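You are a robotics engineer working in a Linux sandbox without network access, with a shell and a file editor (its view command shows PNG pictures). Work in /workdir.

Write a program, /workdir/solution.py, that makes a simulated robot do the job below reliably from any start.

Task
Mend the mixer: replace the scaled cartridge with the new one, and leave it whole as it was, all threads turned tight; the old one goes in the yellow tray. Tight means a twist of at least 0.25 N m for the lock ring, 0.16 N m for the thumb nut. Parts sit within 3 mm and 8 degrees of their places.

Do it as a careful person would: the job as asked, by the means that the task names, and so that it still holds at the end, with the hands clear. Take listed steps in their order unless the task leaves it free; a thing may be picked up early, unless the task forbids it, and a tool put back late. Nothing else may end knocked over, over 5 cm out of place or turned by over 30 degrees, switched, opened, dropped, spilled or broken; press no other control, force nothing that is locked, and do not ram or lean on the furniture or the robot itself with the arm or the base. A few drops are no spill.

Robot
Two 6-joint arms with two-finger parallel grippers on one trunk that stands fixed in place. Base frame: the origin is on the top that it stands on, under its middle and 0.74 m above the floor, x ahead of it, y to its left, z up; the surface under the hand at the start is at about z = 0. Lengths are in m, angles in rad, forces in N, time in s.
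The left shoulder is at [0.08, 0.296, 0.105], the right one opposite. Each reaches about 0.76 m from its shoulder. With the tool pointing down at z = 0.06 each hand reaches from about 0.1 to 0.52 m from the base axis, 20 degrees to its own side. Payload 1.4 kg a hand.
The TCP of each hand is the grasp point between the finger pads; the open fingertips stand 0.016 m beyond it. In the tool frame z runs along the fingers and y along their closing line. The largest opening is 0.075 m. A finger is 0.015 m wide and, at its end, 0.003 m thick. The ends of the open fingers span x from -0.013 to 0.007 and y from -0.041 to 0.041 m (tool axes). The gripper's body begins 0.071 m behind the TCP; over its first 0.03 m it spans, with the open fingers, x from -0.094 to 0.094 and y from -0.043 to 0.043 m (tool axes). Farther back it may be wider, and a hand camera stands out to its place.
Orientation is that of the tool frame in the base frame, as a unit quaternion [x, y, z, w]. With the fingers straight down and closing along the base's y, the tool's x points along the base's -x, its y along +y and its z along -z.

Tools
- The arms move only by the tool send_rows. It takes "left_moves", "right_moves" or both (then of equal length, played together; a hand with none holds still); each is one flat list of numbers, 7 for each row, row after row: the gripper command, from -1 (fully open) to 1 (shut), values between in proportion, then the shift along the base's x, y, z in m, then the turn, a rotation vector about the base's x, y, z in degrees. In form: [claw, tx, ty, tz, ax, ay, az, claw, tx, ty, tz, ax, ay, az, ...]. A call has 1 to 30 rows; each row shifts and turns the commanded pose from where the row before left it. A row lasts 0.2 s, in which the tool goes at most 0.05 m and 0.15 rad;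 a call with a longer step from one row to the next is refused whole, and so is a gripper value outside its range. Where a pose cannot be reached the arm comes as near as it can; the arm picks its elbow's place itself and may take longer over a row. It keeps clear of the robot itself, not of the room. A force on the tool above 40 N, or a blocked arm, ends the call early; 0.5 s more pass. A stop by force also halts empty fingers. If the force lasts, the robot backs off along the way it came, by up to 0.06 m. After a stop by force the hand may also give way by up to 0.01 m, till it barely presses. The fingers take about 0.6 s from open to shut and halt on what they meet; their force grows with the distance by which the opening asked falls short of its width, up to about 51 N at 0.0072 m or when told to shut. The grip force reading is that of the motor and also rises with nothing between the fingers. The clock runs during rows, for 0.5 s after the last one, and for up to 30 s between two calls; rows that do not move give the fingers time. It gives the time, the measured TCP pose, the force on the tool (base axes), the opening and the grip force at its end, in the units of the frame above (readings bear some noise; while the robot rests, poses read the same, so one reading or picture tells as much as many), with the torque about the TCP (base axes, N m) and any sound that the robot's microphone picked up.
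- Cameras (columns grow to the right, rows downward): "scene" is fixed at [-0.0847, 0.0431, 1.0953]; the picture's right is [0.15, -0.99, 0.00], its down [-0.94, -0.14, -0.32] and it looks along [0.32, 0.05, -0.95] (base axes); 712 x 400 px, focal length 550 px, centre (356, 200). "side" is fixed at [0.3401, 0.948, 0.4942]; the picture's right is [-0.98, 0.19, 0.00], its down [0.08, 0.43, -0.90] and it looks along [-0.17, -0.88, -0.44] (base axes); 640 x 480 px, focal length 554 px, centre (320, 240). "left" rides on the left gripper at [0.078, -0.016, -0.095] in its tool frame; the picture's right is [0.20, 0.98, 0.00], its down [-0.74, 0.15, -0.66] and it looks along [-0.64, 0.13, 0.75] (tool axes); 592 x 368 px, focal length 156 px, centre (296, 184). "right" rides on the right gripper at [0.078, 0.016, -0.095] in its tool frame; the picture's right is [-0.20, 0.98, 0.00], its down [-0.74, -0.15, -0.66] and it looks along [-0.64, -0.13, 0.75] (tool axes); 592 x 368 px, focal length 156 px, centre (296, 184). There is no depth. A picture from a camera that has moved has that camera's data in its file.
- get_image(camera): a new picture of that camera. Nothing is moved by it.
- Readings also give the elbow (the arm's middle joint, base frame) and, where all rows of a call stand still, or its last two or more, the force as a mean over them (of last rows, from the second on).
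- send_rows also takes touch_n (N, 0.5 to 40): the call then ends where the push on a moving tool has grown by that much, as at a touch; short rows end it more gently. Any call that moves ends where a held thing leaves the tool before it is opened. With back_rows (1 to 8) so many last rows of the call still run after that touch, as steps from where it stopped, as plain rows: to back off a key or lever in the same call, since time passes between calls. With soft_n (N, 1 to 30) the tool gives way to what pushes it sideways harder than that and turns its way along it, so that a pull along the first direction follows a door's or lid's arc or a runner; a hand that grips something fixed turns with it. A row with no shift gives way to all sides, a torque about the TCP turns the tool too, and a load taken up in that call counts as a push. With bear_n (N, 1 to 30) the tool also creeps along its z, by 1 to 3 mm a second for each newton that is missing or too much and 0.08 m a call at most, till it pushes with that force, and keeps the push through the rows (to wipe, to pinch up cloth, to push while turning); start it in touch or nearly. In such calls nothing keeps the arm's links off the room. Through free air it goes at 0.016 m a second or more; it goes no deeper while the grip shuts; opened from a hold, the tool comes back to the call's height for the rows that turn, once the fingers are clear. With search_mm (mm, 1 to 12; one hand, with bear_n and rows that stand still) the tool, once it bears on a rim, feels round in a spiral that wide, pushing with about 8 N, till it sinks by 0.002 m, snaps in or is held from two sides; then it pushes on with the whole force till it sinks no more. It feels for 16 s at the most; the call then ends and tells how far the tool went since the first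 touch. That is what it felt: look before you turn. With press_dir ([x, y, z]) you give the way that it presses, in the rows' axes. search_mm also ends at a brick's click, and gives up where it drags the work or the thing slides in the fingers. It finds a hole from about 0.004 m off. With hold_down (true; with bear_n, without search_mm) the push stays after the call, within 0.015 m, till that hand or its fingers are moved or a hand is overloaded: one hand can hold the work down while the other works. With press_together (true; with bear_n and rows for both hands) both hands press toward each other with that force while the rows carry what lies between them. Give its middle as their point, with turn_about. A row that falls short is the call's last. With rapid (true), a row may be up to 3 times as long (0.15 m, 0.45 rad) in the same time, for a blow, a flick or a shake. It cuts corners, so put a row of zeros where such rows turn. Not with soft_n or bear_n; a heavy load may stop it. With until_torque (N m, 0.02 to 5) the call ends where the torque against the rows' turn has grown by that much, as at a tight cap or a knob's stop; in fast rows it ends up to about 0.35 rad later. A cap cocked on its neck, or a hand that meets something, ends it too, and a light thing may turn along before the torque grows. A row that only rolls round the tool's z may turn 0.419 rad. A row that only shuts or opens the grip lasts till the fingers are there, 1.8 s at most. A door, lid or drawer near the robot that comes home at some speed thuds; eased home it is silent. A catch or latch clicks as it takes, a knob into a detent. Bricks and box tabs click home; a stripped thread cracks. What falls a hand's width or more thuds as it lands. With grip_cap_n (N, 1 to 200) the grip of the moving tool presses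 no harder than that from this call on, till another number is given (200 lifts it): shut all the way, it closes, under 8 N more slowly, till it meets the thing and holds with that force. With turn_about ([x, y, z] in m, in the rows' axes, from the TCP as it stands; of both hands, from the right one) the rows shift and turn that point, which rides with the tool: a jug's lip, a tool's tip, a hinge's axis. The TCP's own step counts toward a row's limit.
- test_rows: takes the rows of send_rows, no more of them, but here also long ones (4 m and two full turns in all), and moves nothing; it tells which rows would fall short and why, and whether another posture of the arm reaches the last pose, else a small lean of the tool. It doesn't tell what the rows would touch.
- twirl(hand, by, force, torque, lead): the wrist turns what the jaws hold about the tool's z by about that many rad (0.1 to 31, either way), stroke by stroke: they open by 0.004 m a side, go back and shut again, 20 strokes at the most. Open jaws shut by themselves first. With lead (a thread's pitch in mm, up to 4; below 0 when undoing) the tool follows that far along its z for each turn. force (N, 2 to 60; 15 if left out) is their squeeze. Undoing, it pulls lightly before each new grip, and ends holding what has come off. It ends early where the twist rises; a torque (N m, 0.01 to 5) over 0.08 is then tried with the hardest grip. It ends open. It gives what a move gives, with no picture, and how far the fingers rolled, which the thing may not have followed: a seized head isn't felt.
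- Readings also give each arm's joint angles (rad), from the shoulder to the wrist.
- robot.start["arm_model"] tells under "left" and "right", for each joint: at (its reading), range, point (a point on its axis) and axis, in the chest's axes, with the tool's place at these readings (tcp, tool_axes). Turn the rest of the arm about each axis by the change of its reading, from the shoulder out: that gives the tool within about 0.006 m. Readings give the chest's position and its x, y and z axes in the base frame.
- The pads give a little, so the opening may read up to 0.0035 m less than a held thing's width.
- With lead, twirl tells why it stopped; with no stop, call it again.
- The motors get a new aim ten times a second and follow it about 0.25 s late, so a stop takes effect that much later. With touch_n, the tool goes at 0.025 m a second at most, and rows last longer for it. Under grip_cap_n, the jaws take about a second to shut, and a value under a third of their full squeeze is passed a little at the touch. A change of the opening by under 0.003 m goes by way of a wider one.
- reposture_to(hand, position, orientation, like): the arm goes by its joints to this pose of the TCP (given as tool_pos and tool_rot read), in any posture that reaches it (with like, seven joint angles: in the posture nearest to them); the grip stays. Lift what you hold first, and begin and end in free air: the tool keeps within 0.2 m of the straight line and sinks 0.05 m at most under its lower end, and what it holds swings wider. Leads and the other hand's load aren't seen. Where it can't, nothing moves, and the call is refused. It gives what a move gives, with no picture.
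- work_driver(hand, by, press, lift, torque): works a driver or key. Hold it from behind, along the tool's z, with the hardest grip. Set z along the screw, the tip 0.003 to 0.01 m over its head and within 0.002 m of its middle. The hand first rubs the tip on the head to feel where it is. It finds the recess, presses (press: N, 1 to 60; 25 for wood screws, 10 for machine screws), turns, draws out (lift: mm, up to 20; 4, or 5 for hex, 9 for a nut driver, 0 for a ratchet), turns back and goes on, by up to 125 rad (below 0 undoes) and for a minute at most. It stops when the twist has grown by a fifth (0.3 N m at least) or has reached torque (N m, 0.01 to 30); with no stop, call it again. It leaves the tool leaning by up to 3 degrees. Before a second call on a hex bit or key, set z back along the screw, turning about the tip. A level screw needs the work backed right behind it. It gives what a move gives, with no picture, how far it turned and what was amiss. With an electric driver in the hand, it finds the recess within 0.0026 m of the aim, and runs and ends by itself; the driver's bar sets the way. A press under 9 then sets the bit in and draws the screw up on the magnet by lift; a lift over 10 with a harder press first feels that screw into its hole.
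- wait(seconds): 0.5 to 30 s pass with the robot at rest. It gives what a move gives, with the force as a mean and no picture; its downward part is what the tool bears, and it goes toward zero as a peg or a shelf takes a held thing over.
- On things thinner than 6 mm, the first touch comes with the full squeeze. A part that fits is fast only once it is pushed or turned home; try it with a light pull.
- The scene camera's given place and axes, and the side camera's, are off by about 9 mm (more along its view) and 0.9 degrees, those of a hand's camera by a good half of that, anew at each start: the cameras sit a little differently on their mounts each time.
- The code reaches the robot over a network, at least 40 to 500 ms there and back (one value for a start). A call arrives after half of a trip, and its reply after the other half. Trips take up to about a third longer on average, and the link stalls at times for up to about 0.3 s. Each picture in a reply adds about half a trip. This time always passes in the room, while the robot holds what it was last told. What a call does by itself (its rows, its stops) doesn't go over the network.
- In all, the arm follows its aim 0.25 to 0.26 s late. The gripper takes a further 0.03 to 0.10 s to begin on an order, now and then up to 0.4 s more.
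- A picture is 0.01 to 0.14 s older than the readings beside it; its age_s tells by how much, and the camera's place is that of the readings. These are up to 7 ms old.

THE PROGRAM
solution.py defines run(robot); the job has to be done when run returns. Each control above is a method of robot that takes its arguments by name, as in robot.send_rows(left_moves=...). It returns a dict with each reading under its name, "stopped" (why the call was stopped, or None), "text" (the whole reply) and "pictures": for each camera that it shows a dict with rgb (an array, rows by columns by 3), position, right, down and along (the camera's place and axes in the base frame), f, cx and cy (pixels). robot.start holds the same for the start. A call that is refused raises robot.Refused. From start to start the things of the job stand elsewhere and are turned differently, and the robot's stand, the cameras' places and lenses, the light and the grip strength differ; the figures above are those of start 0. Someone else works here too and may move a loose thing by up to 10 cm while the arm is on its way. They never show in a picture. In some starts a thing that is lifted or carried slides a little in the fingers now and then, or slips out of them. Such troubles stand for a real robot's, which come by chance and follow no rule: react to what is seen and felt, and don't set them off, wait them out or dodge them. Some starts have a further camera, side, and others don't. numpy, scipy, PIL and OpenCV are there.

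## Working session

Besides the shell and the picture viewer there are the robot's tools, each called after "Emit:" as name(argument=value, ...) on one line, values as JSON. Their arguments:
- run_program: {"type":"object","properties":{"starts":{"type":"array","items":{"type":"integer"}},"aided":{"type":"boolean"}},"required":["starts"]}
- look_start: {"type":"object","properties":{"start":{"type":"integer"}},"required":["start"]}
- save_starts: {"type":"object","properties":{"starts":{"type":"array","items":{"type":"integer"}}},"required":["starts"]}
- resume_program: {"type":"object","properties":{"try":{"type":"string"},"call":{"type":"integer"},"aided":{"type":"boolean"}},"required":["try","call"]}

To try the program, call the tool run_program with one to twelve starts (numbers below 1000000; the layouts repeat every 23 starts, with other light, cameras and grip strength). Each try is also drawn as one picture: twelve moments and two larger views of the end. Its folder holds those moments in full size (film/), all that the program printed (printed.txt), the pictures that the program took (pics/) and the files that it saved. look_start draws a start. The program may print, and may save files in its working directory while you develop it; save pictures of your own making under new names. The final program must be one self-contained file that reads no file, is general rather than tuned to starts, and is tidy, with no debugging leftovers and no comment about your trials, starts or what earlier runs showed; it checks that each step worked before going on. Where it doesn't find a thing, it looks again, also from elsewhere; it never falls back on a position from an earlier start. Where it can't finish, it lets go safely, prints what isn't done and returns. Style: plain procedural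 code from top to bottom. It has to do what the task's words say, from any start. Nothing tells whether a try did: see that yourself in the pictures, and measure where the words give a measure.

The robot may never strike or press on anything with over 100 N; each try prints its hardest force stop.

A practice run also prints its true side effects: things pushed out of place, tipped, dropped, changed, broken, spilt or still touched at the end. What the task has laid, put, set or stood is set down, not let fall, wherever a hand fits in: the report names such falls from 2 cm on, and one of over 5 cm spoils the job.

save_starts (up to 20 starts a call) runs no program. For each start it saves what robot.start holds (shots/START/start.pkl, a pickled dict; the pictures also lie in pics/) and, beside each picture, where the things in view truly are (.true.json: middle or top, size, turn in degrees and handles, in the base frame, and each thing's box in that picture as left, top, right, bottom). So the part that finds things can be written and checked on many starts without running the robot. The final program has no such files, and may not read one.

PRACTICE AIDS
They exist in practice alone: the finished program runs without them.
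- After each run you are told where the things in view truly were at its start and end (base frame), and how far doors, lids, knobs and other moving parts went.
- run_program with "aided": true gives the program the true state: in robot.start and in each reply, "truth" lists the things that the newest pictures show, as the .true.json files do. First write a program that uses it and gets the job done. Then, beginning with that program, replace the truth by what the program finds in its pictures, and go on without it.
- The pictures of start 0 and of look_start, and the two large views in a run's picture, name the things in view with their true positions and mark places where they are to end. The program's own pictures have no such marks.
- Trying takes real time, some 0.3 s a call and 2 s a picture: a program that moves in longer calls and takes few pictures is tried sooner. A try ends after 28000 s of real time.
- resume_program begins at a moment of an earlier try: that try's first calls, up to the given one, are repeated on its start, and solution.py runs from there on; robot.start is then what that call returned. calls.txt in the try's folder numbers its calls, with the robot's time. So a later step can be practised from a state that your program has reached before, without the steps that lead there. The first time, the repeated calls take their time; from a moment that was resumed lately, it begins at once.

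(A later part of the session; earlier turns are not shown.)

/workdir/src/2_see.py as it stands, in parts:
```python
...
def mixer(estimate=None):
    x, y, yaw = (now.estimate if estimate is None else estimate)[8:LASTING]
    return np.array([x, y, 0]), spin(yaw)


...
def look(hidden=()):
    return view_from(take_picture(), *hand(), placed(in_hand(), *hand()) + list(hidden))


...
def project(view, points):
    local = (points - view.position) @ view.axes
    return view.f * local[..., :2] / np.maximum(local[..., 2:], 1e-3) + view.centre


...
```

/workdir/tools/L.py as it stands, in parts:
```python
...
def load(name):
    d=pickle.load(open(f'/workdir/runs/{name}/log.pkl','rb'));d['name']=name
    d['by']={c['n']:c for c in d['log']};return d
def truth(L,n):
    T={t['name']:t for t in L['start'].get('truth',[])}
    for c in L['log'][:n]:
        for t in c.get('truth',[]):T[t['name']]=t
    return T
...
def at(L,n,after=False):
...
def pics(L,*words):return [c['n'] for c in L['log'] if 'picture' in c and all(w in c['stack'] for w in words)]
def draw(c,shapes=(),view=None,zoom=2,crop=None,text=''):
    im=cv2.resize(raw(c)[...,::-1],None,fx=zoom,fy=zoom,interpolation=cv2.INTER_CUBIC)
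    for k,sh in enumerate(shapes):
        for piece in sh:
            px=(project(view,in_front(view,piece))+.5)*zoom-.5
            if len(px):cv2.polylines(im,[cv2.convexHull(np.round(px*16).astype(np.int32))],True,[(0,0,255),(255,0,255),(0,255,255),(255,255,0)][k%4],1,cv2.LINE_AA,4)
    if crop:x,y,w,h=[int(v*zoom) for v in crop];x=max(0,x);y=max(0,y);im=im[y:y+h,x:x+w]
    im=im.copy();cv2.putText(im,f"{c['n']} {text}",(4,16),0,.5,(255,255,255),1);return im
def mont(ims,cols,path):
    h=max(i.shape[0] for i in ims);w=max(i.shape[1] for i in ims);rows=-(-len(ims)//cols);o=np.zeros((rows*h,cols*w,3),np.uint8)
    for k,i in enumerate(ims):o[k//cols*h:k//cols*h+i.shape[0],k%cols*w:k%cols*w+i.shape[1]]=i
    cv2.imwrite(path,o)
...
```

```bash
cd /workdir; python3 - <<'E'
exec(open('/workdir/tools/L.py').read())
NM={"old cartridge": "scaled cartridge", "handle": "mixer handle"}
ims=[]
for name,k in (('042_start2052','thumb nut'),('042_start2055','thumb nut'),('042_start2054','lock ring'),('042_start2066','limit collar'),('035_start22','new cartridge')):
    L=load(name);ns=pics(L,'recover')
    last=[n for n in ns if n>max(c['n'] for c in L['log'] if c['before'][0]['held'])]
    T=truth(L,len(L['log']))[k];m=np.round([t for t in L['start']['truth'] if t['name']=='cover dome'][0]['centre'],2)*[1,1,0]
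    good=[]
    for n in last[:14]:
        at(L,n);v=look();p=np.array(T['centre'])-m+mixer()[0];px=project(v,p[None])[0]
        if 30<px[0]<560 and 30<px[1]<340: good.append((np.linalg.norm(p-v.position),n,px))
    print(name,T['centre']-m,T['tilt'],[(round(d,2),n) for d,n,_ in good])
    for d,n,px in sorted(good,key=lambda g:g[0])[:4]:
        ims.append(draw(L['by'][n],[],None,3,(px[0]-55,px[1]-40,110,80),name[-4:]))
mont(ims,4,'/workdir/v/a.png')
E
```

```text
042_start2052 [0.022 0.04  0.03 ] 0 [(np.float64(0.27), 125), (np.float64(0.31), 128), (np.float64(0.31), 131), (np.float64(0.32), 134), (np.float64(0.25), 137), (np.float64(0.33), 140), (np.float64(0.29), 143), (np.float64(0.32), 146), (np.float64(0.27), 167)]
042_start2055 [-0.012  0.076  0.03 ] 0 [(np.float64(0.27), 133), (np.float64(0.31), 136), (np.float64(0.32), 139), (np.float64(0.33), 142), (np.float64(0.27), 145), (np.float64(0.32), 148), (np.float64(0.35), 154), (np.float64(0.27), 175)]
042_start2054 [0.026 0.075 0.03 ] 0 [(np.float64(0.27), 411), (np.float64(0.31), 414), (np.float64(0.32), 417), (np.float64(0.33), 420), (np.float64(0.27), 423), (np.float64(0.32), 426), (np.float64(0.34), 432), (np.float64(0.27), 453)]
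042_start2066 [0.    0.056 0.027] 0 [(np.float64(0.29), 332), (np.float64(0.34), 335), (np.float64(0.34), 338), (np.float64(0.35), 341), (np.float64(0.28), 344), (np.float64(0.35), 347), (np.float64(0.36), 353), (np.float64(0.32), 356), (np.float64(0.29), 374)]
035_start22 [ 0.03  -0.07   0.041] 90 [(np.float64(0.26), 389), (np.float64(0.24), 391), (np.float64(0.24), 393), (np.float64(0.31), 402), (np.float64(0.37), 405), (np.float64(0.37), 408), (np.float64(0.38), 411), (np.float64(0.29), 414), (np.float64(0.38), 417), (np.float64(0.31), 420)]
```

View /workdir/v/a.png

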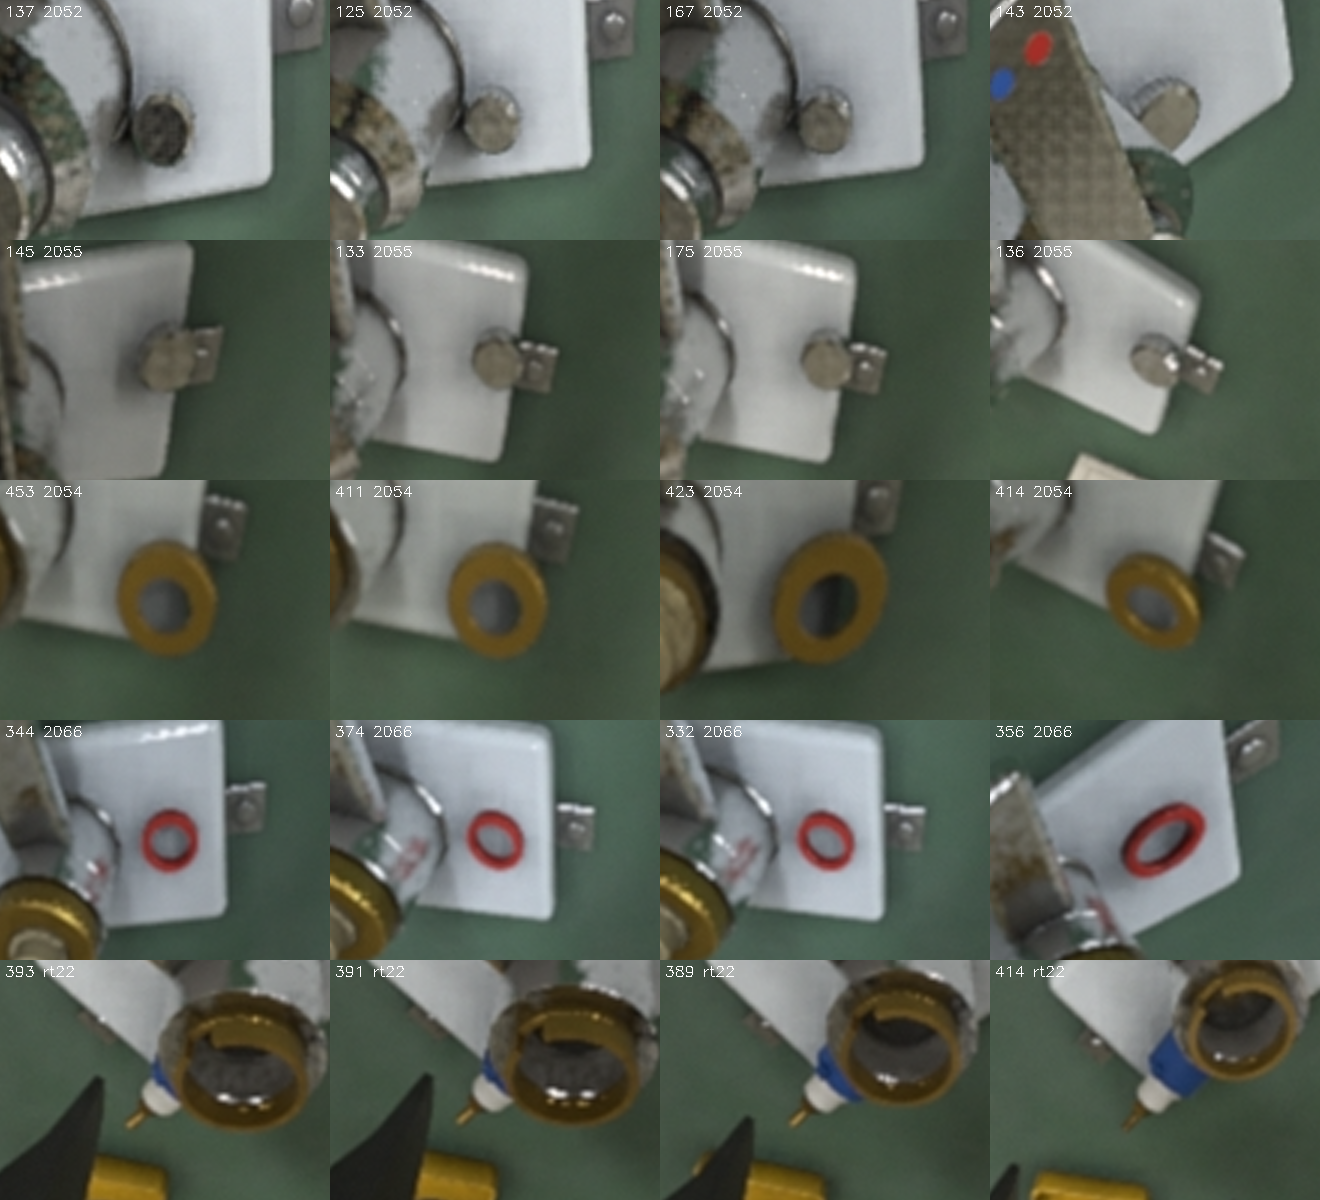

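```bash
cd /workdir && for s in 2051 2065; do grep -v "locate" runs/042_start$s/trace.txt | sed -n '/FORCED DROP old/,$p' | cut -c1-210 | head -32; echo; done; grep -v "locate" runs/042_start2068/trace.txt | sed -n '/FORCED DROP/,$p' | grep -v "track\|recognise" | cut -c1-210 | head -50
```

```text
 450   FORCED DROP old cartridge row 10
 451      at [122.3,-184.9,87.4] [283.0,39.4,87.4] 0.0
 451   RAISE Mishap the old cartridge slipped out of the fingers
 451  recover old cartridge t=924
 454   let_go old cartridge [0.273, 0.073, 0.047] yaw 176.0 tilt 0 age 0
 454   stand_up old cartridge t=930
 458    search none old cartridge [0.273, 0.073, 0.047] yaw 176.0 tilt 0 age 0
 461    search none old cartridge [0.273, 0.073, 0.047] yaw 176.0 tilt 0 age 0
 464    search none old cartridge [0.273, 0.073, 0.047] yaw 176.0 tilt 0 age 0
 467    search none old cartridge [0.273, 0.073, 0.047] yaw 176.0 tilt 0 age 0
 470    recognise 1 [0.65, 0.83] old cartridge/90 n=0 share 0.00 score 0.83 x [-60.3,-234.5,0.0] size 0.000 true-est [-29.7,419.1,28.3] yaw -174 tilt 0 age 0
 470    recognise 1 [0.68, 0.83] old cartridge/90 n=0 share 0.00 score 0.83 x [-60.3,-234.5,0.0] size 0.000 true-est [-29.7,419.1,28.3] yaw -174 tilt 0 age 0
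 470    recognise 1 [0.7, 0.84] old cartridge/90 n=0 share 0.00 score 0.84 x [-60.3,-234.5,0.0] size 0.000 true-est [-29.7,419.1,28.3] yaw -174 tilt 0 age 0
 470    search old cartridge/90 n=0 share 0.00 score 0.84 x [-60.3,-234.5,0.0] size 0.000 true-est [-29.7,419.1,28.3] yaw -174 tilt 0 age 0
 470    RAISE Stuck the old cartridge is out of reach
 470  withdraw  t=950
 472   let_go old cartridge [0.273, 0.073, 0.047] yaw 176.0 tilt 0 age 0
 474  end t=961 real 951 cpu 70 est [19.6,-15.4,-9.4,18.3,-3.4,0.9,-15.9,-3.1,344.2,252.4,12.4]

 401   FORCED DROP old cartridge row 2
 402   !! ['travel', 'follow', 'send', 'send'] None ['heard: thud']
 402      at [81.9,-59.1,201.1] [351.4,44.3,201.1] 0.0001
 402   RAISE Mishap the old cartridge slipped out of the fingers
 402  recover old cartridge t=723
 404   let_go old cartridge [0.434, -0.099, 0.018] yaw -159.0 tilt 90 age 0
 404   stand_up old cartridge t=725
 408    recognise 1 [0.48, 0.68] old cartridge/90 n=0 share 0.00 score 0.68 x [277.4,-179.6,0.0] size 0.000 true-est [23.8,148.4,-0.7] yaw -49 tilt 90 age 0
 408    recognise 1 [0.44, 0.68] old cartridge/90 n=0 share 0.00 score 0.68 x [358.5,-186.7,0.0] size 0.000 true-est [25.2,149.4,-0.7] yaw 101 tilt 90 age 0
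 408    recognise 1 [0.47, 0.68] old cartridge/90 n=0 share 0.00 score 0.68 x [277.4,-179.6,0.0] size 0.000 true-est [23.8,148.4,-0.7] yaw -49 tilt 90 age 0
 408    search old cartridge/90 n=0 share 0.00 score 0.68 x [358.5,-186.7,0.0] size 0.000 true-est [25.2,149.4,-0.7] yaw 101 tilt 90 age 0
 408    RAISE Stuck the old cartridge is out of reach
 408  withdraw  t=729
 410   let_go old cartridge [0.434, -0.099, 0.018] yaw -159.0 tilt 90 age 0
 412  end t=739 real 759 cpu 42 est [14.6,-0.1,27.3,-33.3,35.8,14.2,-21.7,-2.1,328.9,142.7,-8.3]

 120    FORCED DROP thumb nut row 1
 121    !! ['travel', 'follow', 'send', 'send'] None ['heard: thud']
 121       at [44.0,49.8,190.8] [271.8,148.8,190.8] 0.0
 121    RAISE Mishap the thumb nut slipped out of the fingers
 121  recover thumb nut t=261
 123   let_go thumb nut [0.37, 0.25, 0.008] yaw 105.0 tilt 180 age 0
 123   stand_up thumb nut t=264
 127    search none thumb nut [0.37, 0.25, 0.008] yaw 105.0 tilt 180 age 0
 130    search none thumb nut [0.37, 0.25, 0.008] yaw 105.0 tilt 180 age 0
 133    search none thumb nut [0.37, 0.25, 0.008] yaw 105.0 tilt 180 age 0
 136    search none thumb nut [0.37, 0.25, 0.008] yaw 105.0 tilt 180 age 0
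 139    search none thumb nut [0.37, 0.25, 0.008] yaw 105.0 tilt 180 age 0
 142    search none thumb nut [0.37, 0.25, 0.008] yaw 105.0 tilt 180 age 0
 145    search none thumb nut [0.37, 0.25, 0.008] yaw 105.0 tilt 180 age 0
 148    search none thumb nut [0.37, 0.25, 0.008] yaw 105.0 tilt 180 age 0
 151    search none thumb nut [0.37, 0.25, 0.008] yaw 105.0 tilt 180 age 0
 154    search none thumb nut [0.37, 0.25, 0.008] yaw 105.0 tilt 180 age 0
 157    search none thumb nut [0.37, 0.25, 0.008] yaw 105.0 tilt 180 age 0
 160    search thumb nut/90 n=0 share 0.00 score 0.70 x [-3.0,778.0,0.0] size 0.000 true-est [-577.1,-276.6,-4.2] yaw -75 tilt 180 age 0
 160    choose_grip [180.0, 13.0, 0.045] roll -7
 167    inspect none
 172    search none thumb nut [0.37, 0.25, 0.008] yaw 105.0 tilt 180 age 0
 175    search none thumb nut [0.37, 0.25, 0.008] yaw 105.0 tilt 180 age 0
 178    search thumb nut/90 n=0 share 0.00 score 0.65 x [-33.0,782.0,0.0] size 0.000 true-est [-396.5,-528.9,-4.2] yaw -75 tilt 180 age 0
 178    choose_grip [180.0, 13.0, 0.045] roll -11
 185    inspect none
 190    search none thumb nut [0.37, 0.25, 0.008] yaw 105.0 tilt 180 age 0
 193    search none thumb nut [0.37, 0.25, 0.008] yaw 105.0 tilt 180 age 0
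 196    search none thumb nut [0.37, 0.25, 0.008] yaw 105.0 tilt 180 age 0
 199    search thumb nut/90 n=0 share 0.00 score 0.70 x [-5.4,779.9,0.0] size 0.000 true-est [-580.0,-275.7,-4.2] yaw -85 tilt 180 age 0
 199    choose_grip [180.0, 13.0, 0.045] roll 2
 206    inspect none
 211    search none thumb nut [0.37, 0.25, 0.008] yaw 105.0 tilt 180 age 0
 214    search none thumb nut [0.37, 0.25, 0.008] yaw 105.0 tilt 180 age 0
 217    search none thumb nut [0.37, 0.25, 0.008] yaw 105.0 tilt 180 age 0
 220    search thumb nut/90 n=0 share 0.00 score 0.70 x [-6.4,779.9,0.0] size 0.000 true-est [-580.2,-276.6,-4.2] yaw -85 tilt 180 age 0
 220    choose_grip [180.0, 13.0, 0.045] roll 2
 227    inspect none
 232    search none thumb nut [0.37, 0.25, 0.008] yaw 105.0 tilt 180 age 0
 235    search thumb nut/90 n=0 share 0.00 score 0.65 x [8.0,782.0,0.0] size 0.000 true-est [-616.4,-160.3,-4.2] yaw -75 tilt 180 age 0
 235    choose_grip [180.0, 13.0, 0.045] roll -6
 242    inspect none
 247    search none thumb nut [0.37, 0.25, 0.008] yaw 105.0 tilt 180 age 0
 250    search none thumb nut [0.37, 0.25, 0.008] yaw 105.0 tilt 180 age 0
 253    search thumb nut/90 n=0 share 0.00 score 0.66 x [99.0,787.0,0.0] size 0.000 true-est [-429.7,-410.6,-4.2] yaw -75 tilt 180 age 0
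 253    choose_grip [180.0, 13.0, 0.045] roll 5
 260    inspect none
 260    RAISE Stuck the thumb nut cannot be stood up
 260  withdraw  t=519
 263   let_go thumb nut [0.37, 0.25, 0.008] yaw 105.0 tilt 180 age 0
```

```bash
cd /workdir && ls && cat mk.sh && wc -l src/*.py
```

```text
b.sh
dev
final_v39.py
mk.sh
pics
runs
shots
solution.py
src
src_v26
src_v28
src_v30
src_v39
start0
tools
v
#!/bin/bash
cd /workdir
if [ "$1" = final ]; then cat src/*.py > solution.py; else cat src/*.py dev/spy.py $2 > solution.py; fi
python3 -c "import ast;ast.parse(open('solution.py').read())" && wc -l solution.py
python3 tools/lint.py solution.py
  351 src/1_arm.py
  439 src/2_see.py
  273 src/3_find.py
  506 src/4_job.py
 1569 total
```

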